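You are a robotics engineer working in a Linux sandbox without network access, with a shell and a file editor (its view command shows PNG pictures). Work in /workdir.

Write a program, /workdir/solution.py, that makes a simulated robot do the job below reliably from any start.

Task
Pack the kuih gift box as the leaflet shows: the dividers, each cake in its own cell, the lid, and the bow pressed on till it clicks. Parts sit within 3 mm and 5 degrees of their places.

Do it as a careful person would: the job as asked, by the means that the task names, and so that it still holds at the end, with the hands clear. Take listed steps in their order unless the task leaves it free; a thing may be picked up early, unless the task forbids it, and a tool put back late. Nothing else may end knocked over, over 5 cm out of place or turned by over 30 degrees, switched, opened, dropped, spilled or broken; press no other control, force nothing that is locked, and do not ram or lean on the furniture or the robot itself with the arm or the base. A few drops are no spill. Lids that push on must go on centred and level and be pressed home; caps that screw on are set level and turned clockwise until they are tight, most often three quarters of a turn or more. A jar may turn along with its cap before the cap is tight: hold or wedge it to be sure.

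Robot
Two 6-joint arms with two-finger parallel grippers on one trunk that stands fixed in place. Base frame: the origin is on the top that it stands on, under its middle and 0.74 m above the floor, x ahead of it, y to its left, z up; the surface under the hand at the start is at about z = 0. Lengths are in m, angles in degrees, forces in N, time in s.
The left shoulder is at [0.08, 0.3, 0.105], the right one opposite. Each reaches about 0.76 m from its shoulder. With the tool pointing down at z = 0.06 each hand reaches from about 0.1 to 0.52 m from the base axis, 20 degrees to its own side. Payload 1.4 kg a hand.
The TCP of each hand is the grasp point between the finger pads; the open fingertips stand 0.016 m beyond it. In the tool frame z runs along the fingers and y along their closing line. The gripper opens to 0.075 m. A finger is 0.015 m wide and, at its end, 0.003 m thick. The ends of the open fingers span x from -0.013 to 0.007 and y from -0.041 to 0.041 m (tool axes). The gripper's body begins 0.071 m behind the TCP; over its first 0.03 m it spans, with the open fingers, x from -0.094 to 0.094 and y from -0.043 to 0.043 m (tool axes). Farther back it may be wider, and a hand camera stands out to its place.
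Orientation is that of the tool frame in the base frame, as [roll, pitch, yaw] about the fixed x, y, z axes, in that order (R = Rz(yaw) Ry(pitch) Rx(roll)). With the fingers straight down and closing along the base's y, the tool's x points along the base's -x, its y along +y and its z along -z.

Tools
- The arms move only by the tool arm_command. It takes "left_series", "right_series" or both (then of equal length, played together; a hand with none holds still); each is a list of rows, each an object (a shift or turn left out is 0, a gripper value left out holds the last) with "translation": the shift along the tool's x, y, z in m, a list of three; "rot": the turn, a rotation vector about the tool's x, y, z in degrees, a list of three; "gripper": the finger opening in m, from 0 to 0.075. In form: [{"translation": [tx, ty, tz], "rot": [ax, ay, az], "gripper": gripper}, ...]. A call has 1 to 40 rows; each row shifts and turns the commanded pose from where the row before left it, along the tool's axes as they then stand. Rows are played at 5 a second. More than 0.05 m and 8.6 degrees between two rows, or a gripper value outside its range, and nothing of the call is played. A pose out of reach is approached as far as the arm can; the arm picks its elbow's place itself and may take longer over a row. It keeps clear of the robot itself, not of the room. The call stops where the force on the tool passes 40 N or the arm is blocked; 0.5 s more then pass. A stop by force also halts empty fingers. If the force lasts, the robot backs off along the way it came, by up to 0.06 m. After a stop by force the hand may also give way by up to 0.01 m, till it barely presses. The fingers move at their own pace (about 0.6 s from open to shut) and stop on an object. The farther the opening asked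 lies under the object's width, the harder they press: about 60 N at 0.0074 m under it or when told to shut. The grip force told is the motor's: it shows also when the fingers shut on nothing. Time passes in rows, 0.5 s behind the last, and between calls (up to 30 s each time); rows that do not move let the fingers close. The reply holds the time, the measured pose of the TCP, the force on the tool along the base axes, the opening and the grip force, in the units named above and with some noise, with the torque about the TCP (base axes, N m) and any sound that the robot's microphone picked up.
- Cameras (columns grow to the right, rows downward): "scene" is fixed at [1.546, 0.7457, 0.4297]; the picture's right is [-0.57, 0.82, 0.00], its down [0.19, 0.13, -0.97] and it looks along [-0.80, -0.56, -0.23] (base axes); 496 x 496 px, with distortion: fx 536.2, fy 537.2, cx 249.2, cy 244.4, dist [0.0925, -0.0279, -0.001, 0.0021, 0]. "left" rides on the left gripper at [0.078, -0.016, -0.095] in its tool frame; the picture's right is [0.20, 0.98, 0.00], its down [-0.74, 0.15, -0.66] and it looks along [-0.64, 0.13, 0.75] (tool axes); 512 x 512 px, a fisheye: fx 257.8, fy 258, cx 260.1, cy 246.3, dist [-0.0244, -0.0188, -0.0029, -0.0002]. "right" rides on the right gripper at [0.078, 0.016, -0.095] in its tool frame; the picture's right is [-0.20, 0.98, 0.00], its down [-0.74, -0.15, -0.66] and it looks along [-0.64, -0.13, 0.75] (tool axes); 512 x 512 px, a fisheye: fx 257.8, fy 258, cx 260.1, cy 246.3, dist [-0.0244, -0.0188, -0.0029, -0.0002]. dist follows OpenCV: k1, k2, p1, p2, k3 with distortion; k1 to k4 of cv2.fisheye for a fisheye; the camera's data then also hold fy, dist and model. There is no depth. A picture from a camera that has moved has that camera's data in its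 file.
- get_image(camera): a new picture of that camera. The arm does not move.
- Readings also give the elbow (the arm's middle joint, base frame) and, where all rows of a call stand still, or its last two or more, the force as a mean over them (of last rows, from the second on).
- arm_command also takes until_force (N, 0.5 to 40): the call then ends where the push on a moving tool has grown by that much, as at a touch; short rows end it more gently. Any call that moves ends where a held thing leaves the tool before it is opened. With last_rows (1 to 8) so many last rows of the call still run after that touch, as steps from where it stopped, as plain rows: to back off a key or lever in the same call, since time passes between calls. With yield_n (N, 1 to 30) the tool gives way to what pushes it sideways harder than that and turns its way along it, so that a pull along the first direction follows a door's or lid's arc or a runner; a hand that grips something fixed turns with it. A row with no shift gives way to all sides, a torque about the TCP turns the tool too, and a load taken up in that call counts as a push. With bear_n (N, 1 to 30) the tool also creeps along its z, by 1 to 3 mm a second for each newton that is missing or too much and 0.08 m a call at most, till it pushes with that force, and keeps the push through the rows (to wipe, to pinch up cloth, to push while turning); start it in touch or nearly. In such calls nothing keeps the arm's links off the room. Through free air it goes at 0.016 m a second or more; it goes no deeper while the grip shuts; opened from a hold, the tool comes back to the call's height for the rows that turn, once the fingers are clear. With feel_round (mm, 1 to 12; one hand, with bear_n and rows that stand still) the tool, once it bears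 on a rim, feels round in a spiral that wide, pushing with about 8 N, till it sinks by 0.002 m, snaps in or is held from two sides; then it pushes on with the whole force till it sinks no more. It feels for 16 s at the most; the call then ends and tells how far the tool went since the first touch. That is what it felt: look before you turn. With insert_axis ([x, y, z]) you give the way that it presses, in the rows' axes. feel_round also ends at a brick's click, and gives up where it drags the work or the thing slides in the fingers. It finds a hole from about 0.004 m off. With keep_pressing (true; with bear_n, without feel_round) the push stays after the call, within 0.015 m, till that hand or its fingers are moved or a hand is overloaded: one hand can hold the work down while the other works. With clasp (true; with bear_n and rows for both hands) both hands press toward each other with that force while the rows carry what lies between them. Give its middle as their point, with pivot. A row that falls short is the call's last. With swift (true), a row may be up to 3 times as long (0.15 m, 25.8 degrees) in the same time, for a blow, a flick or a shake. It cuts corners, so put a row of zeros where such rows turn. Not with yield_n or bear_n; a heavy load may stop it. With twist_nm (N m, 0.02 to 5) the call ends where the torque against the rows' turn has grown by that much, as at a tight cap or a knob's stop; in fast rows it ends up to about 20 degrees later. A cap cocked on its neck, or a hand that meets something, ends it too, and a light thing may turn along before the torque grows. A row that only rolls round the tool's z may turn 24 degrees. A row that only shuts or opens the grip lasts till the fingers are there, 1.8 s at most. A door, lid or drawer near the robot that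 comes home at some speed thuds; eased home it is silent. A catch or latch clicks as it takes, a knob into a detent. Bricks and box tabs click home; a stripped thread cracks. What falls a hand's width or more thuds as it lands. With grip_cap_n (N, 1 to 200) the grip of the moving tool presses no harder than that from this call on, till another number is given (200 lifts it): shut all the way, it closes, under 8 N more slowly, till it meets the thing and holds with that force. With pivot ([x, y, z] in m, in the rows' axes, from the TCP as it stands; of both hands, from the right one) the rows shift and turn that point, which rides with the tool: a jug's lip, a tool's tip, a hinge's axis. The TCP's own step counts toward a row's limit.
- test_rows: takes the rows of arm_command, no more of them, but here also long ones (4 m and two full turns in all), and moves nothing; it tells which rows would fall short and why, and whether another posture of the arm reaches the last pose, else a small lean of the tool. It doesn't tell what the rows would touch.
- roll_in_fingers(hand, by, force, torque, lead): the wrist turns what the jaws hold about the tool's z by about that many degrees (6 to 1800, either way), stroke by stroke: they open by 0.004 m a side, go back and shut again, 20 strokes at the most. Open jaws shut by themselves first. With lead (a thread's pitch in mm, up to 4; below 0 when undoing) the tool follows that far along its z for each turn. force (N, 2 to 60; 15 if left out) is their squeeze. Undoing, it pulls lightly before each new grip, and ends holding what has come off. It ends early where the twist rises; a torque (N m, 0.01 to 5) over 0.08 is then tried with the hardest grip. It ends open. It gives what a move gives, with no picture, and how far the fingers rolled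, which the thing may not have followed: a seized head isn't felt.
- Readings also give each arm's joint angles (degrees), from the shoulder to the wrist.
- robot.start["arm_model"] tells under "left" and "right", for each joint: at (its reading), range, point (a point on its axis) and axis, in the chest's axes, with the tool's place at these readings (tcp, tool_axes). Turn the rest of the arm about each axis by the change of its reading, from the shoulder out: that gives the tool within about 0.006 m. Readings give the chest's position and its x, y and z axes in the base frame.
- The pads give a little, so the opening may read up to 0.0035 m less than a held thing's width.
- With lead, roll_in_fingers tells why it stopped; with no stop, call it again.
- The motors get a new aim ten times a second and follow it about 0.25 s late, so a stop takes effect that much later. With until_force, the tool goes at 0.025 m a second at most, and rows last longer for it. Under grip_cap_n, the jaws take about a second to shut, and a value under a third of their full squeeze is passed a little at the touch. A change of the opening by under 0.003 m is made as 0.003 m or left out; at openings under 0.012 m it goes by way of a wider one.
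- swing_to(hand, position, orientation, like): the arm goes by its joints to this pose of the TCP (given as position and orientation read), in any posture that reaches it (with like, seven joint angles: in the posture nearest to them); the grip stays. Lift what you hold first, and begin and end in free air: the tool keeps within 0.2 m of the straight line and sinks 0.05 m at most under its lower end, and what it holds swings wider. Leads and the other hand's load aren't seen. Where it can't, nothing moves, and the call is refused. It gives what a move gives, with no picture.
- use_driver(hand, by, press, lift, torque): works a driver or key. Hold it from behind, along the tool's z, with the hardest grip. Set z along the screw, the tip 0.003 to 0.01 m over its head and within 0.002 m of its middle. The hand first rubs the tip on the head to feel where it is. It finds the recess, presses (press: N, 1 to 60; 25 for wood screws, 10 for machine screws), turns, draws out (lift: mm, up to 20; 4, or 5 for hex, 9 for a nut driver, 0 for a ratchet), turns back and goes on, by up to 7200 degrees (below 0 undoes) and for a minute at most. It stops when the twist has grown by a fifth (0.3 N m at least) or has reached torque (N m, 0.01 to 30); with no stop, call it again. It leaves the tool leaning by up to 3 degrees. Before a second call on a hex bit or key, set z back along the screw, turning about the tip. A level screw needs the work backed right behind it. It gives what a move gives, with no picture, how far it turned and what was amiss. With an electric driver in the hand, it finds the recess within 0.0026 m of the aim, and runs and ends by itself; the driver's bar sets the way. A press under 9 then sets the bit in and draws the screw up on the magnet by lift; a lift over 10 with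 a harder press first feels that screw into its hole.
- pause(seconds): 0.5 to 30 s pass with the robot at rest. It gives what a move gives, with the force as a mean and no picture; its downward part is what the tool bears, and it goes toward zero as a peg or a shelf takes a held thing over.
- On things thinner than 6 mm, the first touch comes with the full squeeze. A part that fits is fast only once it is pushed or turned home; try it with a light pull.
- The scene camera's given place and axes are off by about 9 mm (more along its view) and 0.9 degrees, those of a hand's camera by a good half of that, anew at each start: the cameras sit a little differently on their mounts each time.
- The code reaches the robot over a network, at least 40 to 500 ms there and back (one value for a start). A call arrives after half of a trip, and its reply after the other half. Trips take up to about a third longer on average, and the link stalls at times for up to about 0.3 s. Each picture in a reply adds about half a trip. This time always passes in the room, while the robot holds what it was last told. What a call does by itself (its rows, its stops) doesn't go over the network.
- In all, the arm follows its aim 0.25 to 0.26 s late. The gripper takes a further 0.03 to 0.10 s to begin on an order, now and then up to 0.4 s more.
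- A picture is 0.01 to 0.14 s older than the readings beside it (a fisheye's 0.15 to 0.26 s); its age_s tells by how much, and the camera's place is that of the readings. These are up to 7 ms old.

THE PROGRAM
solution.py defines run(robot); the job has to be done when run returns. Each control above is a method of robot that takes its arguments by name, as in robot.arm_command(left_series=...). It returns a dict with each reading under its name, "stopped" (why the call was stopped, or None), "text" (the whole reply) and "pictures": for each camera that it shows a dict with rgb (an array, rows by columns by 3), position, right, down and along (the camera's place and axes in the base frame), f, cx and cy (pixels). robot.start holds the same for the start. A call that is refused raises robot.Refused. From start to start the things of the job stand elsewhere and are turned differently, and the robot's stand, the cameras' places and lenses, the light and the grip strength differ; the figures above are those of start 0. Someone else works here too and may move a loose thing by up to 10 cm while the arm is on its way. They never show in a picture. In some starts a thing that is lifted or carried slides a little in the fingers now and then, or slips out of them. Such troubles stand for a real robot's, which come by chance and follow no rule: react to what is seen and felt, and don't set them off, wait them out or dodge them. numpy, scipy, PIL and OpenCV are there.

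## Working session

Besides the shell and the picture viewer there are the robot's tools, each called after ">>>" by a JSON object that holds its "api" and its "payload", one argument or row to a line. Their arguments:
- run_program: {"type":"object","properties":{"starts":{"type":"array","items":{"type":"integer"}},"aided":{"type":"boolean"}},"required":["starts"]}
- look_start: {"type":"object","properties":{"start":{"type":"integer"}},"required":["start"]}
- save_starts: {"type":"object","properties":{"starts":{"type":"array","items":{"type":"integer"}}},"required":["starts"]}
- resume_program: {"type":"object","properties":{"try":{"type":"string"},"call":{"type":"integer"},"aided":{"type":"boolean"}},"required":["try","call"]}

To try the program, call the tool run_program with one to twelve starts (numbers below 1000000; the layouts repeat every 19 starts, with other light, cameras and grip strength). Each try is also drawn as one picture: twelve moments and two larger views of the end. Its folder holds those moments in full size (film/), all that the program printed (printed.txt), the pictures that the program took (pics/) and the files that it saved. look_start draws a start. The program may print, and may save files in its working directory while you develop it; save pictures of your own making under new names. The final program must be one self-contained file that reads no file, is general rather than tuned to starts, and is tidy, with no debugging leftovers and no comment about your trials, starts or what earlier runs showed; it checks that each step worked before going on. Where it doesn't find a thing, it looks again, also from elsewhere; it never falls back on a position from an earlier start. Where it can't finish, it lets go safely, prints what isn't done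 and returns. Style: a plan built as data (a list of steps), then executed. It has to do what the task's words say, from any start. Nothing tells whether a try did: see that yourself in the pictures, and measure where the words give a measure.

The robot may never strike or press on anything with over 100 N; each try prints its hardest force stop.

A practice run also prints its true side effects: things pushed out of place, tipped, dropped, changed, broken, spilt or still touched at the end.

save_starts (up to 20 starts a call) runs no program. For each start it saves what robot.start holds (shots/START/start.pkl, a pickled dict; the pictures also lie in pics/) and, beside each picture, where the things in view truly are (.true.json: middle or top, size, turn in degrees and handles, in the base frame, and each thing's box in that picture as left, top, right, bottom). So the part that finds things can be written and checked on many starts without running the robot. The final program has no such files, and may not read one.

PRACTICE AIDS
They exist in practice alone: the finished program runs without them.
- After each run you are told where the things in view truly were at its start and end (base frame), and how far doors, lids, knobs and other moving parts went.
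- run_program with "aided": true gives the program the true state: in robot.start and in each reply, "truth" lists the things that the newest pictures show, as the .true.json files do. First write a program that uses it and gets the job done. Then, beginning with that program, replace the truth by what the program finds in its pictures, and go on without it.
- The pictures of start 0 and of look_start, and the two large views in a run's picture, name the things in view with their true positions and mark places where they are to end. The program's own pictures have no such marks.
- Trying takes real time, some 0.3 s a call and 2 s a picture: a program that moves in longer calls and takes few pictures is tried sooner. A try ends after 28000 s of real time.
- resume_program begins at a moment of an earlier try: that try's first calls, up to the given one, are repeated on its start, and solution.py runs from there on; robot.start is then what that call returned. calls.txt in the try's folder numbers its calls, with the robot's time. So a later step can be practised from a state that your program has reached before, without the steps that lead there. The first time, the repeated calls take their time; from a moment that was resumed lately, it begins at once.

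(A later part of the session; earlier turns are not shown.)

```bash
cd /workdir/dev; cat src/h_moves.py; cat dry.py why.py xs.py xf.py harness.py res.sh lg.sh; ls /workdir; ls /workdir/tries 2>/dev/null | tail -30
```

```text
# ---------------------------------------------------------------- getting about

def leaning(tilt):
    """The tool pointing down and ahead along x, tilted by so many degrees from upright."""
    return about(1, np.pi - np.asarray(tilt) * DEG)


def raised(poses, up, back=0.):
    return shift(z=up) @ poses @ shift(z=-back)


def stance(arm, heading, out, up, tilt):
    """The posture with the TCP at this heading (degrees), distance and height from the arm's base."""
    return arm.chain.joints(frame(arm.chain.base) @ about(2, np.asarray(heading) * DEG) @ shift(out, 0, up) @ leaning(tilt))


TUCKED = (.2, .32, 45)
# Where each hand looks from when things are sought: heading toward the other arm, distance, height, tilt.
LOOKOUTS = [(0, .22, .32, 45), (35, .28, .25, 22), (65, .27, .25, 22), (35, .3, .32, 50), (-10, .28, .25, 22)]
FAR_LOOKOUTS = [(heading, out, up, tilt) for out, up, tilt in ((.45, .2, 40), (.3, .17, 10), (.56, .16, 45))
                for heading in (20, 45, -5, 70, -30, 90)]
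TRAVEL = np.array([.45, .35, .3, .2, .15, .1])      # roughly how far each joint carries the hand (m a radian)


class Mover(World):
    """Moves the arms so that they keep clear of everything."""

    def __init__(self, robot):
        super().__init__(robot)
        self.dice = np.random.default_rng(1)

    def room(self, arm, q, opening=None, but=(), load=None, alone=False):
        """The least gap between the arm in each posture, with its load, and anything else."""
        balls, other = arm.balls(q, opening), self.other(arm)
        hand, own = balls[..., :-9, :], balls[..., -9:-6, :]
        balls = np.delete(balls, -9, -2)
        if load is not None:
            balls = np.concatenate([carry(arm.flange.pose_at(q) @ load[1], load[0].bulk.balls), balls], -2)
        theirs = other.balls(other.q)[np.r_[0, 1, -25:0]]
        gaps = [(balls[..., 2] - balls[..., 3]).min(-1), TRUNK.gap(np.eye(4), np.delete(balls, [-8, -7], -2))]
        for some, more, spare in [(hand, own, .01)] + [(balls[..., ::2, :], theirs, .05)] * (not alone):
            apart = norm(some[..., :, None, :3] - more[..., None, :, :3]) - some[..., 3:] - more[..., None, :, 3]
            gaps.append(apart.min((-1, -2)) - spare)
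        for thing in self.found(arm.held, *but):
            gaps.append(thing.bulk.gap(thing.pose, balls) - .008 * (thing is self.leaflet))
        return np.min(gaps, 0)

    def route(self, arm, goal, margin=.014):
        """The shortest clear way to a posture over straight stretches of the joints, or None."""
        load = arm.held and (arm.held, arm.held.local)
        ends = np.array([arm.q, goal])
        tools, rooms = arm.flange.pose_at(ends), self.room(arm, ends, load=load)
        lifted = [arm.joints_for(raised(tools, up, back)) for up, back in ((.02, .02), (.04, 0), (.05, .05), (.1, .05), (.15, .15))]
        headings = np.sort(ends[:, 0]) / DEG + [-40, 40]
        drawn = stance(arm, *self.dice.uniform([headings[0], .2, .1, 10], [headings[1], .55, .35, 55], (40, 4)).T)
        drawn[:, 4:] = self.dice.random((40, 1)) * ends[self.dice.integers(2, size=40), 4:]
        stops = np.concatenate([*lifted, stance(arm, ends[:, 0] / DEG, *TUCKED), drawn])
        stops = stops[np.isfinite(arm.strain(stops))]
        stops = np.r_[ends, stops[self.room(arm, stops, load=load) > margin]]
        lengths = norm((stops[:, None] - stops) * TRAVEL) + .03
        checked = set()
        while True:
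            before = dijkstra(lengths, indices=1, return_predecessors=True)[1]
            if before[0] < 0:
                return None
            way = [0]
            while way[-1] != 1:
                way.append(before[way[-1]])
            for a, b in set(zip(way, way[1:])) - checked:
                q = np.linspace(stops[a], stops[b], int(lengths[a, b] / .012) + 2)
                away = norm(arm.flange.pose_at(q)[:, None, :3, 3] - tools[:, :3, 3])
                if (self.room(arm, q, load=load) < np.minimum((rooms - MM + .15 * away).min(1), margin)).any():
                    lengths[a, b] = lengths[b, a] = 0
                    break
                checked.add((a, b))
            else:
                return stops[way[1:]]

    def go(self, arm, goal, grip=None):
        """Travels to a posture."""
        way = self.route(arm, goal)
        if way is None:
            raise Setback('no clear way')
        for q in way:
            if arm.follow([q], .025 if arm.held else .04, free=True, grip=grip):
                raise Setback('the arm was stopped on its way')

    def park(self, arm):
        """Tucks an arm in, turned away from the other one."""
        q = stance(arm, np.array([40, 25, 10, -5, -20, -35]) * np.sign(arm.chain.base[1]), *TUCKED)
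        q = q[np.argmax(np.minimum(self.room(arm, q), .025))]
        if norm(q - arm.q) > .1:
            self.go(arm, q)

    def use(self, arm):
        """Gets the other arm out of this one's way."""
        self.park(self.other(arm))
        return arm

    def rise(self):
        """Lifts both hands from where they start, before anything is known of the table."""
        for arm in self.arms:
            arm.follow([stance(arm, arm.q[0] / DEG, *place) for place in ((.33, .2, 15), (.22, .32, 45))], .04)

    def complete(self):
        return all(thing.found and not thing.missed for thing in self.things)

    def scan(self, lookouts, done):
        """Looks from one lookout after the other until done says so."""
        for arm in self.arms:
            for k, (heading, *place) in enumerate(lookouts):
                q = stance(arm, -heading * np.sign(arm.chain.base[1]), *place)
                if done():
                    return True
                if np.isfinite(arm.strain(q)) and self.room(arm, q, .075) > .02 and self.route(arm, q) is not None:
                    self.go(arm, q, grip=(.075, .05, .03, .015)[k % 4])
                    self.look(arm)
            self.go(arm, stance(arm, 0, *TUCKED))
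        return done()

    def vantages(self, arm, point):
        """Postures from which this hand's camera has the point in free view, the best first."""
        heading = np.arctan2(*(point - arm.chain.base)[1::-1])
        turn, tilt, far = self.dice.uniform([-40, 0, .2], [40, 55, .5], (300, 3)).T
        poses = (frame(point) @ about(2, heading + turn * DEG) @ leaning(tilt)
                 @ frame(far[:, None] * [.25, 0, -.97] - arm.camera.local[:3, 3]))
        q = arm.joints_for(poses)
        cost = arm.strain(q) + 8 * far + tilt / 60 + self.dice.random(300) * .5
        best = np.argsort(cost)[:min(40, np.isfinite(cost).sum())]
        best = best[self.room(arm, q[best]) > .025]
        return [(cost[k], arm, q[k]) for k in best]

    def inspect(self, thing):
        """Looks at a thing from close by, from elsewhere if need be, and at last all over the table."""
        for _ in range(3):
            choices = [choice for arm in self.arms for choice in self.vantages(arm, thing.pose[:3, 3])[:1]]
            if choices:
                _, arm, q = min(choices, key=lambda choice: choice[0])
                self.go(self.use(arm), q)
                if self.look(arm, thing):
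                    return
        thing.missed = True
        if not any(self.scan(lookouts, lambda: not thing.missed) for lookouts in (LOOKOUTS, FAR_LOOKOUTS)):
            raise Setback(f'the {thing.kind} is nowhere to be seen')

    def survey(self):
        """Finds everything, and learns on the way how the arms and cameras truly stand."""
        self.scan(LOOKOUTS, lambda: False)
        if self.leaflet.found:
            self.scan(FAR_LOOKOUTS, lambda: all(thing.found for thing in self.things))
        missing = [thing.kind for thing in self.things if not thing.found]
        if missing:
            raise Setback('not found: ' + ', '.join(missing))
"""dry planning from survey checkpoints: moves are supposed to work."""
from why import *
def dry(run,upto=15):
    W=get(run,0);LOG.clear();out=[]
    for a in W.arms:a.flange.q=stance(a,25*np.sign(a.chain.base[1]),*TUCKED)
    def stage(steps,haul=None):
        s=W.stand(steps,haul)
        if s:W.box.local=s[0][-1]@about(2,s[3]);out.append('BOX%s(%.0f,%.0f)'%(s[1].side[0],*W.box.pose[:2,3]*100))
        elif haul:out.append('NOBOX')
    def stroke(h):
        t=h.thing;t.home=t.pose if t.home is None else t.home;t.local=h.path[-1];out.append('%s%s%.0f/%.0f'%(t.kind.upper(),h.arm.side[0]+'s'*int(h.opening>0),norm((h.path[-1]-h.path[0])[:2,3])*100,np.arccos(-h.poses[0,2,2])/DEG))
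    def pack(step,ahead):
        if step in W.packed:return
        w=W.choose(step,ahead);W.packed[step]=w.thing;w.thing.put(W.box,W.box.pose@w.place,SNUG)
        out.append('%s%.0f:%.1f'%(w.arm.side[0],np.arccos(-w.grasp[2,2])/DEG,w.cost) if step.family!='cake' or w.cost>2.5 else '.')
    W.stage,W.stroke,W.pack=stage,stroke,pack;W.persist=lambda j,*a:j(*a);t0=time.time()
    try:
        for k in range(upto):W.do(PLAN,k)
    except Setback as e:out.append('FAIL %s'%e)
    print(run[4:],*out,'%.0fs'%(time.time()-t0),flush=True);return W
if __name__=='__main__':
    for r in sys.argv[1:]:dry(r)
import sys
from harness import *
class R0:
    Refused=Exception;n=0
    def __init__(s,run):s.start=pickle.load(open(f'../runs/{run}/rec.pkl','rb'))[0]
def get(run,k):
    R=Replay(f'../runs/{run}/rec.pkl');return load(f'../runs/{run}/ck_{k}.pkl',R)
if __name__=='__main__':
  for run in sys.argv[1:]:
    W=get(run,'fail');print(run,'box',W.box.pose[:2,3]*1e3,yaw_of(W.box.pose)/DEG)
    for t in W.things:
        if t.family=='divider' and t not in W.packed.values():
            for a in W.arms:
                h=HOLDS[t.kind];e0=W.efforts(a,t.pose@h.grasps,PICK_LIFTS)+h.costs
                if np.isfinite(e0).any():print(' ',t.kind[:3],a.side,'near end %.3f'%min(norm(apply(t.pose,[(x,0,0)])[0,:2]-a.chain.base[:2]) for x in(-.0895,.0895)),'reach',np.isfinite(e0).sum(),'nobox',np.isfinite(W.picks(a,t,(W.box,))).sum(),'all',np.isfinite(W.picks(a,t)).sum())
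import sys;sys.path.insert(0,'/workdir/dev')
from harness import *
def job(W):
    W.rise();W.persist(W.survey);ck(W,0)
def run(robot):main(robot,job)
import sys;sys.path.insert(0,'/workdir/dev')
from harness import *
def job(W):
    try:W.rise();W.persist(W.survey);steps(W,range(15));print('ALL DONE')
    except Setback as e:print('GAVE UP',e);ck(W,'fail')
    W.let_go()
def run(robot):main(robot,job)
"""dev: runs a function on a Packer with logging, drawn pictures, checkpoints and a recording."""
import sys,os,time,traceback,pickle,copy;sys.path.insert(0,'/workdir/dev')
import sol,dbg,cv2,numpy as np
from sol import *
from rec import Recorder,Replay
np.set_printoptions(precision=1,suppress=True,linewidth=200)
U=spread(1,1,1,1,1,1)
LOG=[];CFG=dict(out='.',draw=True,base=0)
def log(*a):LOG.append(' '.join(str(x) for x in a))
def say(*a):log(*a);print(*a)
def calls(R):return CFG['base']+(len(R.log) if isinstance(R,Recorder) else R.n)
def patch(cls,name):
    def deco(f):
        old=getattr(cls,name);old=getattr(old,'orig',old)
        def new(s,*a,**k):return f(old,s,*a,**k)
        new.orig=old;setattr(cls,name,new)
    return deco
@patch(World,'look')
def _(f,W,arm,*wanted):
    r=f(W,arm,*wanted)
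    log('look',W.looks,arm.side,dbg.tracks(W,wanted) if wanted else '','MISSED '+','.join(dbg.short(t) for t in W.things if t.missed) if any(t.missed for t in W.things) else '', 'inhand %s'%(untwist(arm.held.local)/U) if arm.held else '')
    if CFG['draw']:cv2.imwrite(f"{CFG['out']}/L{W.looks:03d}.jpg",dbg.draw(W,arm,sol),[1,88])
    return r
@patch(World,'judge')
def _(f,W,arm,node,*a):
    m=f(W,arm,node,*a);node.latest=dbg.Brief(m);return m
@patch(Arm,'send')
def _(f,a,poses,grip=None,**kw):
    try:r=f(a,poses,grip,**kw);return r
    except Exception as e:r=repr(e);raise
    finally:
        if 'r' in locals():
            e=a.told(a.reply)
            ex=[x for x in a.reply['text'].split('\n') if not x.startswith(('left','right','time','chest'))]
            log(' ',calls(a.robot),'t%.0f'%a.reply['time'],a.side[0],len(poses),'p',a.pose[:3,3]*1e3,'lag',(poses[-1]-e)[:3,3]*1e3,'F',a.force,'w%.1f g%.1f'%(a.opening*1e3,a.reply[a.side+'_grip_force']),r or '',' '.join(ex)[:200])
@patch(Arm,'follow')
def _(f,a,path,stride,**kw):
    r=f(a,path,stride,**kw);g=a.chain.tool(np.array(path[-1]));e=a.chain.tool(a.q)
    LOG[-1]+=' miss %s %.1f'%((e-g)[:3,3]*1e3,sol.apart(e,g)[1]/DEG);return r
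@patch(Setback,'__init__')
def _(f,e,*a):
    f(e,*a);log('SETBACK',a[0])
class P(pickle.Pickler):
    def persistent_id(s,o):
        if isinstance(o,(Recorder,Replay)):return 'robot'
        if isinstance(o,(View,Match)):return 'none'
        if isinstance(o,Shape):return 'none'
        if isinstance(o,Step):return PLAN.index(o) if o in PLAN else None
        if isinstance(o,dict) and 'pictures' in o:return 'reply'
def ck(W,name):
    log('CK',name,calls(W.robot))
    with open(f"{CFG['out']}/ck_{name}.pkl",'wb') as f:P(f).dump((calls(W.robot),W))
def load(path,R):
    class Un(pickle.Unpickler):
        def persistent_load(s,i):return PLAN[i] if isinstance(i,int) else dict(robot=R,none=None,reply=R.start)[i]
    CFG['base'],W=Un(open(path,'rb')).load()
    for t in W.things:t.shape,t.bulk,t.family=(TOPS if t.parent is W.box and t.kind in TOPS else SHAPES)[t.kind],BULKS[t.kind],t.kind.split()[-1]
    W.setbacks=0
    for t in W.things:t.home=getattr(t,'home',None);t.seen=t.seen or -2
    for t in W.things:t.period=PERIODS.get(t.kind,90)*DEG
    for a in W.arms:a.shunned=getattr(a,'shunned',[])
    return W
def main(robot,job,out='.',resume=None):
    CFG.update(out=out,base=0);LOG.clear()
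    R=robot if isinstance(robot,Replay) else Recorder(robot);W=load('/workdir/runs/'+resume,R) if resume else Packer(R);t0=time.time()
    try:job(W)
    except Replay.End as e:print('replay ends at',e)
    except Exception:
        print(traceback.format_exc()[-(60 if 'too many' in traceback.format_exc()[-40:] else 500):])
    print('real %.0fs cpu %.0fs looks %d calls %d'%(time.time()-t0,time.process_time(),W.looks,calls(R)))
    open(out+'/log.txt','w').write('\n'.join(LOG)+'\n')
    if R is not robot:R.save();ck(W,'end')
    return W
def err(W,way):return untwist(inv(W.box.pose@way.place)@way.thing.pose)/U
@patch(Packer,'way')
def _(f,W,step,things=None):
    w=f(W,step,things)
    if things is None:log('WAY',step.kind,w and '%s %.1f tilt %.0f at %s'%(w.arm.side,w.cost,np.arccos(-w.grasp[2,2])/DEG,w.grasp[:3,3]*1e3))
    return w
@patch(Packer,'sits')
def _(f,W,step,*a):
    t=W.packed.get(step)
    if t is None or t.parent is not W.box:return f(W,step,*a)
    last=[t.pose];put=t.put
    t.put=lambda *x:(last.append(t.pose),put(*x))
    try:r=f(W,step,*a)
    finally:del t.put
    T=inv(W.seat(t,step.place))@(last[-1] if len(last)>1 else t.pose)
    log('SITS',step.kind,r,T[:3,3]*1e3,'%.1f %.1f'%(np.arccos(min(T[2,2],1))/DEG,wrap(yaw_of(T),np.pi/2)/DEG));return r
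@patch(Packer,'stand')
def _(f,W,steps,*a):
    t=time.process_time();r=f(W,steps,*a)
    log('STAND',len(steps),r and '%s %s %.0f -> %s %.0f rel %.0f'%(r[1].side,r[0][0,:2,3]*1e3,yaw_of(r[0][0])/DEG,r[0][-1,:2,3]*1e3,yaw_of(r[0][-1])/DEG,r[3]/DEG),'%.0fs'%(time.process_time()-t));return r
@patch(Packer,'haul')
def _(f,W,thing,lack,*but):
    t=time.process_time();h=f(W,thing,lack,*but)
    log('HAUL',thing.kind,len(but),'lack %.0f'%(1e3*lack(thing.pose)),h and '%s o%.0f cost %.0f tilt %.0f at %s by %s left %.0f'%(h.arm.side,h.opening*1e3,h.cost*1e3,np.arccos(-h.poses[0,2,2])/DEG,(inv(h.path[0])@h.poses[0])[:2,3]*1e3,(h.path[-1]-h.path[0])[:2,3]*1e3,1e3*lack(h.path[-1])),'%.0fs'%(time.process_time()-t));return h
def steps(W,ks):
    for k in ks:ck(W,k);W.do(PLAN,k)
#!/bin/bash
# res.sh RUN k0 [k1]: builds a solution that resumes at step k0
cd /workdir/dev; sed "s/RUN/$1/; s/K0/$2/g; s/K1/${3:-15}/" xr.py > /tmp/xr.py; python3 build.py /tmp/xr.py; grep "CK $2 " ../runs/$1/log.txt
#!/bin/bash
# lg.sh RUN from-pattern n : compact log
sed 's/ miss.*//; s/stopped in row \([0-9]*\) ([a-z ]*): the held thing left the tool.*/LEFT@\1/; s/; the commanded pose.*//; s/lag \[[^]]*\] //; s/  */ /g; s/\[ /[/g' ../runs/$1/log.txt | grep -A${3:-30} -m1 -- "$2" | cut -c1-${W:-150}
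dev
pics
runs
shots
solution.py
start0
```

```bash
cd /workdir; ls runs | tail -40 | tr '\n' ' '; echo; ls runs/*/ck_0.pkl | tr '\n' ' '; du -sh runs; df -h . | tail -1; cat solution.py
```

```text
020_start2 021_start2 022_start2 023_start2 024_start2 025_start2 026_start2 027_start2 028_start0 028_start1 028_start2 029_start2 030_start2 031_start0 032_start0 033_start0 034_start0 035_start0 036_start0 037_start0 038_start0 039_start0 040_start0 041_start0 042_start0 043_start0 044_start0 045_start0 046_start0 047_start0 048_start0 049_start0 050_start0 051_start0 052_start0 053_start0 053_start1 053_start3 053_start9 054_start11 
runs/012_start0/ck_0.pkl runs/020_start2/ck_0.pkl runs/021_start2/ck_0.pkl runs/028_start0/ck_0.pkl runs/028_start1/ck_0.pkl runs/028_start2/ck_0.pkl runs/053_start0/ck_0.pkl runs/053_start1/ck_0.pkl runs/053_start3/ck_0.pkl runs/053_start9/ck_0.pkl runs/054_start11/ck_0.pkl 2.5G	runs
/dev/vda        252G  4.3G   77G   6% /
import sys;sys.path.insert(0,'/workdir/dev')
from harness import *
def job(W):
    W.rise();W.persist(W.survey);ck(W,0)
def run(robot):main(robot,job)
```

>>> {"api": "run_program", "payload": {
  "starts": [4,5,6,7,8,10,12],
  "aided": true
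}}

```text
start 4: the program ran to its end; ended at 94 s after 44 calls; force stops 0; side effects: none; picture: runs/055_start4/film.png
truly, at the start (base frame, m): gift box middle [0.51, 0.034, 0.019], turned -16.0 degrees; yellow divider middle [0.769, 0.122, 0.017], turned 162.0 degrees; yellow divider middle [0.759, 0.092, 0.017], turned 162.0 degrees; white divider middle [0.75, 0.061, 0.017], turned 162.0 degrees; white divider middle [0.74, 0.031, 0.017], turned 162.0 degrees; yellow tapioca cake middle [0.218, 0.068, 0.018], turned 175.0 degrees; pink layer cake middle [0.284, 0.134, 0.018], turned -178.0 degrees; blue rice cake middle [0.152, 0.067, 0.018], turned 178.0 degrees; green rice cake middle [0.284, 0.068, 0.018], turned -175.0 degrees; red bean cake middle [0.152, 0.133, 0.017], turned -179.0 degrees; green rice cake middle [0.285, 0.002, 0.018], turned 177.0 degrees; blue rice cake middle [0.153, 0.001, 0.018], turned -176.0 degrees; pink layer cake middle [0.218, 0.134, 0.018], turned -180.0 degrees; yellow tapioca cake middle [0.219, 0.002, 0.018], turned 176.0 degrees; clear lid middle [0.793, -0.146, 0.016], turned -80.0 degrees; ribbon bow middle [0.292, -0.202, 0.018], turned 3.0 degrees
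truly, at the end (base frame, m): gift box middle [0.51, 0.034, 0.019], turned -16.0 degrees; yellow divider middle [0.769, 0.122, 0.017], turned 162.0 degrees; yellow divider middle [0.759, 0.092, 0.017], turned 162.0 degrees; white divider middle [0.75, 0.061, 0.017], turned 162.0 degrees; white divider middle [0.74, 0.031, 0.017], turned 162.0 degrees; yellow tapioca cake middle [0.218, 0.068, 0.018], turned 175.0 degrees; pink layer cake middle [0.284, 0.134, 0.018], turned -178.0 degrees; blue rice cake middle [0.152, 0.067, 0.018], turned 178.0 degrees; green rice cake middle [0.284, 0.068, 0.018], turned -175.0 degrees; red bean cake middle [0.152, 0.133, 0.017], turned -179.0 degrees; green rice cake middle [0.285, 0.002, 0.018], turned 177.0 degrees; blue rice cake middle [0.153, 0.001, 0.018], turned -176.0 degrees; pink layer cake middle [0.218, 0.134, 0.018], turned -180.0 degrees; yellow tapioca cake middle [0.219, 0.002, 0.018], turned 176.0 degrees; clear lid middle [0.793, -0.146, 0.016], turned -80.0 degrees; ribbon bow middle [0.292, -0.202, 0.018], turned 3.0 degrees
real 73s cpu 10s looks 20 calls 44

start 5: the program ran to its end; ended at 41 s after 24 calls; force stops 0; side effects: none; picture: runs/055_start5/film.png
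truly, at the start (base frame, m): gift box middle [0.453, 0.124, 0.019], turned 80.0 degrees; yellow divider middle [0.716, 0.062, 0.017], turned 167.0 degrees; yellow divider middle [0.708, 0.031, 0.017], turned 167.0 degrees; white divider middle [0.701, 0.0, 0.017], turned 167.0 degrees; white divider middle [0.693, -0.032, 0.017], turned 167.0 degrees; yellow tapioca cake middle [0.177, 0.004, 0.018], turned 174.0 degrees; pink layer cake middle [0.245, 0.068, 0.018], turned -179.0 degrees; blue rice cake middle [0.111, 0.005, 0.018], turned 177.0 degrees; green rice cake middle [0.243, 0.002, 0.018], turned -176.0 degrees; red bean cake middle [0.113, 0.071, 0.017], turned 180.0 degrees; green rice cake middle [0.241, -0.064, 0.018], turned 176.0 degrees; blue rice cake middle [0.109, -0.061, 0.018], turned -177.0 degrees; pink layer cake middle [0.179, 0.07, 0.018], turned 179.0 degrees; yellow tapioca cake middle [0.175, -0.062, 0.018], turned 175.0 degrees; clear lid middle [0.705, -0.203, 0.016], turned 168.0 degrees; ribbon bow middle [0.242, -0.168, 0.018], turned 123.0 degrees
truly, at the end (base frame, m): gift box middle [0.453, 0.124, 0.019], turned 80.0 degrees; yellow divider middle [0.716, 0.062, 0.017], turned 167.0 degrees; yellow divider middle [0.708, 0.031, 0.017], turned 167.0 degrees; white divider middle [0.701, 0.0, 0.017], turned 167.0 degrees; white divider middle [0.693, -0.032, 0.017], turned 167.0 degrees; yellow tapioca cake middle [0.177, 0.004, 0.018], turned 174.0 degrees; pink layer cake middle [0.245, 0.068, 0.018], turned -179.0 degrees; blue rice cake middle [0.111, 0.005, 0.018], turned 177.0 degrees; green rice cake middle [0.243, 0.002, 0.018], turned -176.0 degrees; red bean cake middle [0.113, 0.071, 0.017], turned 180.0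 degrees; green rice cake middle [0.241, -0.064, 0.018], turned 176.0 degrees; blue rice cake middle [0.109, -0.061, 0.018], turned -177.0 degrees; pink layer cake middle [0.179, 0.07, 0.018], turned 179.0 degrees; yellow tapioca cake middle [0.175, -0.062, 0.018], turned 175.0 degrees; clear lid middle [0.705, -0.203, 0.016], turned 168.0 degrees; ribbon bow middle [0.242, -0.168, 0.018], turned 123.0 degrees
real 35s cpu 6s looks 10 calls 24

start 6: the program ran to its end; ended at 44 s after 22 calls; force stops 0; side effects: none; picture: runs/055_start6/film.png
truly, at the start (base frame, m): gift box middle [0.563, -0.124, 0.019], turned -177.0 degrees; yellow divider middle [0.692, 0.124, 0.017], turned 172.0 degrees; yellow divider middle [0.688, 0.093, 0.017], turned 172.0 degrees; white divider middle [0.683, 0.061, 0.017], turned 172.0 degrees; white divider middle [0.678, 0.029, 0.017], turned 172.0 degrees; yellow tapioca cake middle [0.261, 0.004, 0.018], turned 160.0 degrees; pink layer cake middle [0.341, 0.051, 0.018], turned 167.0 degrees; blue rice cake middle [0.197, 0.021, 0.018], turned 163.0 degrees; green rice cake middle [0.324, -0.013, 0.018], turned 170.0 degrees; red bean cake middle [0.214, 0.085, 0.017], turned 166.0 degrees; green rice cake middle [0.307, -0.077, 0.018], turned 162.0 degrees; blue rice cake middle [0.18, -0.043, 0.018], turned 169.0 degrees; pink layer cake middle [0.278, 0.068, 0.018], turned 165.0 degrees; yellow tapioca cake middle [0.244, -0.06, 0.018], turned 161.0 degrees; clear lid middle [0.818, -0.207, 0.016], turned -146.0 degrees; ribbon bow middle [0.4, -0.191, 0.018], turned -79.0 degrees
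truly, at the end (base frame, m): gift box middle [0.563, -0.124, 0.019], turned -177.0 degrees; yellow divider middle [0.692, 0.124, 0.017], turned 172.0 degrees; yellow divider middle [0.688, 0.093, 0.017], turned 172.0 degrees; white divider middle [0.683, 0.061, 0.017], turned 172.0 degrees; white divider middle [0.678, 0.029, 0.017], turned 172.0 degrees; yellow tapioca cake middle [0.261, 0.004, 0.018], turned 160.0 degrees; pink layer cake middle [0.341, 0.051, 0.018], turned 167.0 degrees; blue rice cake middle [0.197, 0.021, 0.018], turned 163.0 degrees; green rice cake middle [0.324, -0.013, 0.018], turned 170.0 degrees; red bean cake middle [0.214, 0.085, 0.017], turned 166.0 degrees; green rice cake middle [0.307, -0.077, 0.018], turned 162.0 degrees; blue rice cake middle [0.18, -0.043, 0.018], turned 169.0 degrees; pink layer cake middle [0.278, 0.068, 0.018], turned 165.0 degrees; yellow tapioca cake middle [0.244, -0.06, 0.018], turned 161.0 degrees; clear lid middle [0.818, -0.207, 0.016], turned -146.0 degrees; ribbon bow middle [0.4, -0.191, 0.018], turned -79.0 degrees
real 36s cpu 6s looks 9 calls 22

start 7: the program ran to its end; ended at 48 s after 24 calls; force stops 0; side effects: none; picture: runs/055_start7/film.png
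truly, at the start (base frame, m): gift box middle [0.341, 0.253, 0.019], turned -55.0 degrees; yellow divider middle [0.498, 0.481, 0.017], turned -157.0 degrees; yellow divider middle [0.51, 0.451, 0.017], turned -157.0 degrees; white divider middle [0.523, 0.422, 0.017], turned -157.0 degrees; white divider middle [0.535, 0.392, 0.017], turned -157.0 degrees; yellow tapioca cake middle [0.248, -0.094, 0.018], turned -162.0 degrees; pink layer cake middle [0.283, -0.008, 0.018], turned -155.0 degrees; blue rice cake middle [0.188, -0.12, 0.018], turned -159.0 degrees; green rice cake middle [0.309, -0.068, 0.018], turned -152.0 degrees; red bean cake middle [0.162, -0.06, 0.017], turned -156.0 degrees; green rice cake middle [0.335, -0.129, 0.018], turned -160.0 degrees; blue rice cake middle [0.214, -0.181, 0.018], turned -153.0 degrees; pink layer cake middle [0.222, -0.034, 0.018], turned -157.0 degrees; yellow tapioca cake middle [0.274, -0.155, 0.018], turned -161.0 degrees; clear lid middle [0.756, 0.37, 0.016], turned 139.0 degrees; ribbon bow middle [0.538, 0.072, 0.018], turned -31.0 degrees
truly, at the end (base frame, m): gift box middle [0.341, 0.253, 0.019], turned -55.0 degrees; yellow divider middle [0.498, 0.481, 0.017], turned -157.0 degrees; yellow divider middle [0.51, 0.451, 0.017], turned -157.0 degrees; white divider middle [0.523, 0.422, 0.017], turned -157.0 degrees; white divider middle [0.535, 0.392, 0.017], turned -157.0 degrees; yellow tapioca cake middle [0.248, -0.094, 0.018], turned -162.0 degrees; pink layer cake middle [0.283, -0.008, 0.018], turned -155.0 degrees; blue rice cake middle [0.188, -0.12, 0.018], turned -159.0 degrees; green rice cake middle [0.309, -0.068, 0.018], turned -152.0 degrees; red bean cake middle [0.162, -0.06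, 0.017], turned -156.0 degrees; green rice cake middle [0.335, -0.129, 0.018], turned -160.0 degrees; blue rice cake middle [0.214, -0.181, 0.018], turned -153.0 degrees; pink layer cake middle [0.222, -0.034, 0.018], turned -157.0 degrees; yellow tapioca cake middle [0.274, -0.155, 0.018], turned -161.0 degrees; clear lid middle [0.756, 0.37, 0.016], turned 139.0 degrees; ribbon bow middle [0.538, 0.072, 0.018], turned -31.0 degrees
real 39s cpu 6s looks 10 calls 24

start 8: the program ran to its end; ended at 41 s after 24 calls; force stops 0; side effects: none; picture: runs/055_start8/film.png
truly, at the start (base frame, m): gift box middle [0.319, 0.327, 0.019], turned -128.0 degrees; yellow divider middle [0.487, 0.551, 0.017], turned -147.0 degrees; yellow divider middle [0.504, 0.525, 0.017], turned -147.0 degrees; white divider middle [0.522, 0.498, 0.017], turned -147.0 degrees; white divider middle [0.539, 0.471, 0.017], turned -147.0 degrees; yellow tapioca cake middle [0.238, 0.041, 0.018], turned -146.0 degrees; pink layer cake middle [0.249, 0.134, 0.018], turned -139.0 degrees; blue rice cake middle [0.187, 0.0, 0.018], turned -143.0 degrees; green rice cake middle [0.29, 0.083, 0.018], turned -136.0 degrees; red bean cake middle [0.146, 0.052, 0.017], turned -140.0 degrees; green rice cake middle [0.331, 0.031, 0.018], turned -144.0 degrees; blue rice cake middle [0.228, -0.051, 0.018], turned -137.0 degrees; pink layer cake middle [0.197, 0.093, 0.018], turned -141.0 degrees; yellow tapioca cake middle [0.28, -0.01, 0.018], turned -145.0 degrees; clear lid middle [0.577, 0.257, 0.016], turned -51.0 degrees; ribbon bow middle [0.404, 0.173, 0.018], turned -172.0 degrees
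truly, at the end (base frame, m): gift box middle [0.319, 0.327, 0.019], turned -128.0 degrees; yellow divider middle [0.487, 0.551, 0.017], turned -147.0 degrees; yellow divider middle [0.504, 0.525, 0.017], turned -147.0 degrees; white divider middle [0.522, 0.498, 0.017], turned -147.0 degrees; white divider middle [0.539, 0.471, 0.017], turned -147.0 degrees; yellow tapioca cake middle [0.238, 0.041, 0.018], turned -146.0 degrees; pink layer cake middle [0.249, 0.134, 0.018], turned -139.0 degrees; blue rice cake middle [0.187, 0.0, 0.018], turned -143.0 degrees; green rice cake middle [0.29, 0.083, 0.018], turned -136.0 degrees; red bean cake middle [0.146, 0.052, 0.017], turned -140.0 degrees; green rice cake middle [0.331, 0.031, 0.018], turned -144.0 degrees; blue rice cake middle [0.228, -0.051, 0.018], turned -137.0 degrees; pink layer cake middle [0.197, 0.093, 0.018], turned -141.0 degrees; yellow tapioca cake middle [0.28, -0.01, 0.018], turned -145.0 degrees; clear lid middle [0.577, 0.257, 0.016], turned -51.0 degrees; ribbon bow middle [0.404, 0.173, 0.018], turned -172.0 degrees
real 35s cpu 5s looks 10 calls 24

start 10: the program ran to its end; ended at 36 s after 22 calls; force stops 0; side effects: none; picture: runs/055_start10/film.png
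truly, at the start (base frame, m): gift box middle [0.492, 0.149, 0.019], turned -22.0 degrees; yellow divider middle [0.764, 0.138, 0.017], turned -175.0 degrees; yellow divider middle [0.767, 0.106, 0.017], turned -175.0 degrees; white divider middle [0.77, 0.075, 0.017], turned -175.0 degrees; white divider middle [0.772, 0.043, 0.017], turned -175.0 degrees; yellow tapioca cake middle [0.206, 0.092, 0.018], turned 180.0 degrees; pink layer cake middle [0.267, 0.163, 0.018], turned -173.0 degrees; blue rice cake middle [0.14, 0.087, 0.018], turned -177.0 degrees; green rice cake middle [0.272, 0.097, 0.018], turned -170.0 degrees; red bean cake middle [0.135, 0.153, 0.017], turned -174.0 degrees; green rice cake middle [0.277, 0.032, 0.018], turned -178.0 degrees; blue rice cake middle [0.146, 0.021, 0.018], turned -171.0 degrees; pink layer cake middle [0.201, 0.158, 0.018], turned -175.0 degrees; yellow tapioca cake middle [0.212, 0.026, 0.018], turned -179.0 degrees; clear lid middle [0.747, -0.099, 0.016], turned 89.0 degrees; ribbon bow middle [0.224, -0.241, 0.018], turned -65.0 degrees
truly, at the end (base frame, m): gift box middle [0.492, 0.149, 0.019], turned -22.0 degrees; yellow divider middle [0.764, 0.138, 0.017], turned -175.0 degrees; yellow divider middle [0.767, 0.106, 0.017], turned -175.0 degrees; white divider middle [0.77, 0.075, 0.017], turned -175.0 degrees; white divider middle [0.772, 0.043, 0.017], turned -175.0 degrees; yellow tapioca cake middle [0.206, 0.092, 0.018], turned 180.0 degrees; pink layer cake middle [0.267, 0.163, 0.018], turned -173.0 degrees; blue rice cake middle [0.14, 0.087, 0.018], turned -177.0 degrees; green rice cake middle [0.272, 0.097, 0.018], turned -170.0 degrees; red bean cake middle [0.135, 0.153, 0.017],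 turned -174.0 degrees; green rice cake middle [0.277, 0.032, 0.018], turned -178.0 degrees; blue rice cake middle [0.146, 0.021, 0.018], turned -171.0 degrees; pink layer cake middle [0.201, 0.158, 0.018], turned -175.0 degrees; yellow tapioca cake middle [0.212, 0.026, 0.018], turned -179.0 degrees; clear lid middle [0.747, -0.099, 0.016], turned 89.0 degrees; ribbon bow middle [0.224, -0.241, 0.018], turned -65.0 degrees
real 30s cpu 5s looks 9 calls 22

start 12: the program ran to its end; ended at 46 s after 24 calls; force stops 0; side effects: none; picture: runs/055_start12/film.png
truly, at the start (base frame, m): gift box middle [0.525, 0.142, 0.019], turned 0.0 degrees; yellow divider middle [0.753, 0.171, 0.017], turned 177.0 degrees; yellow divider middle [0.751, 0.139, 0.017], turned 177.0 degrees; white divider middle [0.75, 0.107, 0.017], turned 177.0 degrees; white divider middle [0.748, 0.075, 0.017], turned 177.0 degrees; yellow tapioca cake middle [0.271, 0.001, 0.018], turned 167.0 degrees; pink layer cake middle [0.346, 0.056, 0.018], turned 174.0 degrees; blue rice cake middle [0.206, 0.01, 0.018], turned 170.0 degrees; green rice cake middle [0.337, -0.009, 0.018], turned 177.0 degrees; red bean cake middle [0.216, 0.076, 0.017], turned 173.0 degrees; green rice cake middle [0.327, -0.074, 0.018], turned 169.0 degrees; blue rice cake middle [0.196, -0.055, 0.018], turned 176.0 degrees; pink layer cake middle [0.281, 0.066, 0.018], turned 172.0 degrees; yellow tapioca cake middle [0.262, -0.065, 0.018], turned 168.0 degrees; clear lid middle [0.715, -0.147, 0.016], turned -73.0 degrees; ribbon bow middle [0.375, -0.218, 0.018], turned -71.0 degrees
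truly, at the end (base frame, m): gift box middle [0.525, 0.142, 0.019], turned 0.0 degrees; yellow divider middle [0.753, 0.171, 0.017], turned 177.0 degrees; yellow divider middle [0.751, 0.139, 0.017], turned 177.0 degrees; white divider middle [0.75, 0.107, 0.017], turned 177.0 degrees; white divider middle [0.748, 0.075, 0.017], turned 177.0 degrees; yellow tapioca cake middle [0.271, 0.001, 0.018], turned 167.0 degrees; pink layer cake middle [0.346, 0.056, 0.018], turned 174.0 degrees; blue rice cake middle [0.206, 0.01, 0.018], turned 170.0 degrees; green rice cake middle [0.337, -0.009, 0.018], turned 177.0 degrees; red bean cake middle [0.216, 0.076, 0.017], turned 173.0 degrees; green rice cake middle [0.327, -0.074, 0.018], turned 169.0 degrees; blue rice cake middle [0.196, -0.055, 0.018], turned 176.0 degrees; pink layer cake middle [0.281, 0.066, 0.018], turned 172.0 degrees; yellow tapioca cake middle [0.262, -0.065, 0.018], turned 168.0 degrees; clear lid middle [0.715, -0.147, 0.016], turned -73.0 degrees; ribbon bow middle [0.375, -0.218, 0.018], turned -71.0 degrees
real 40s cpu 6s looks 10 calls 24
```

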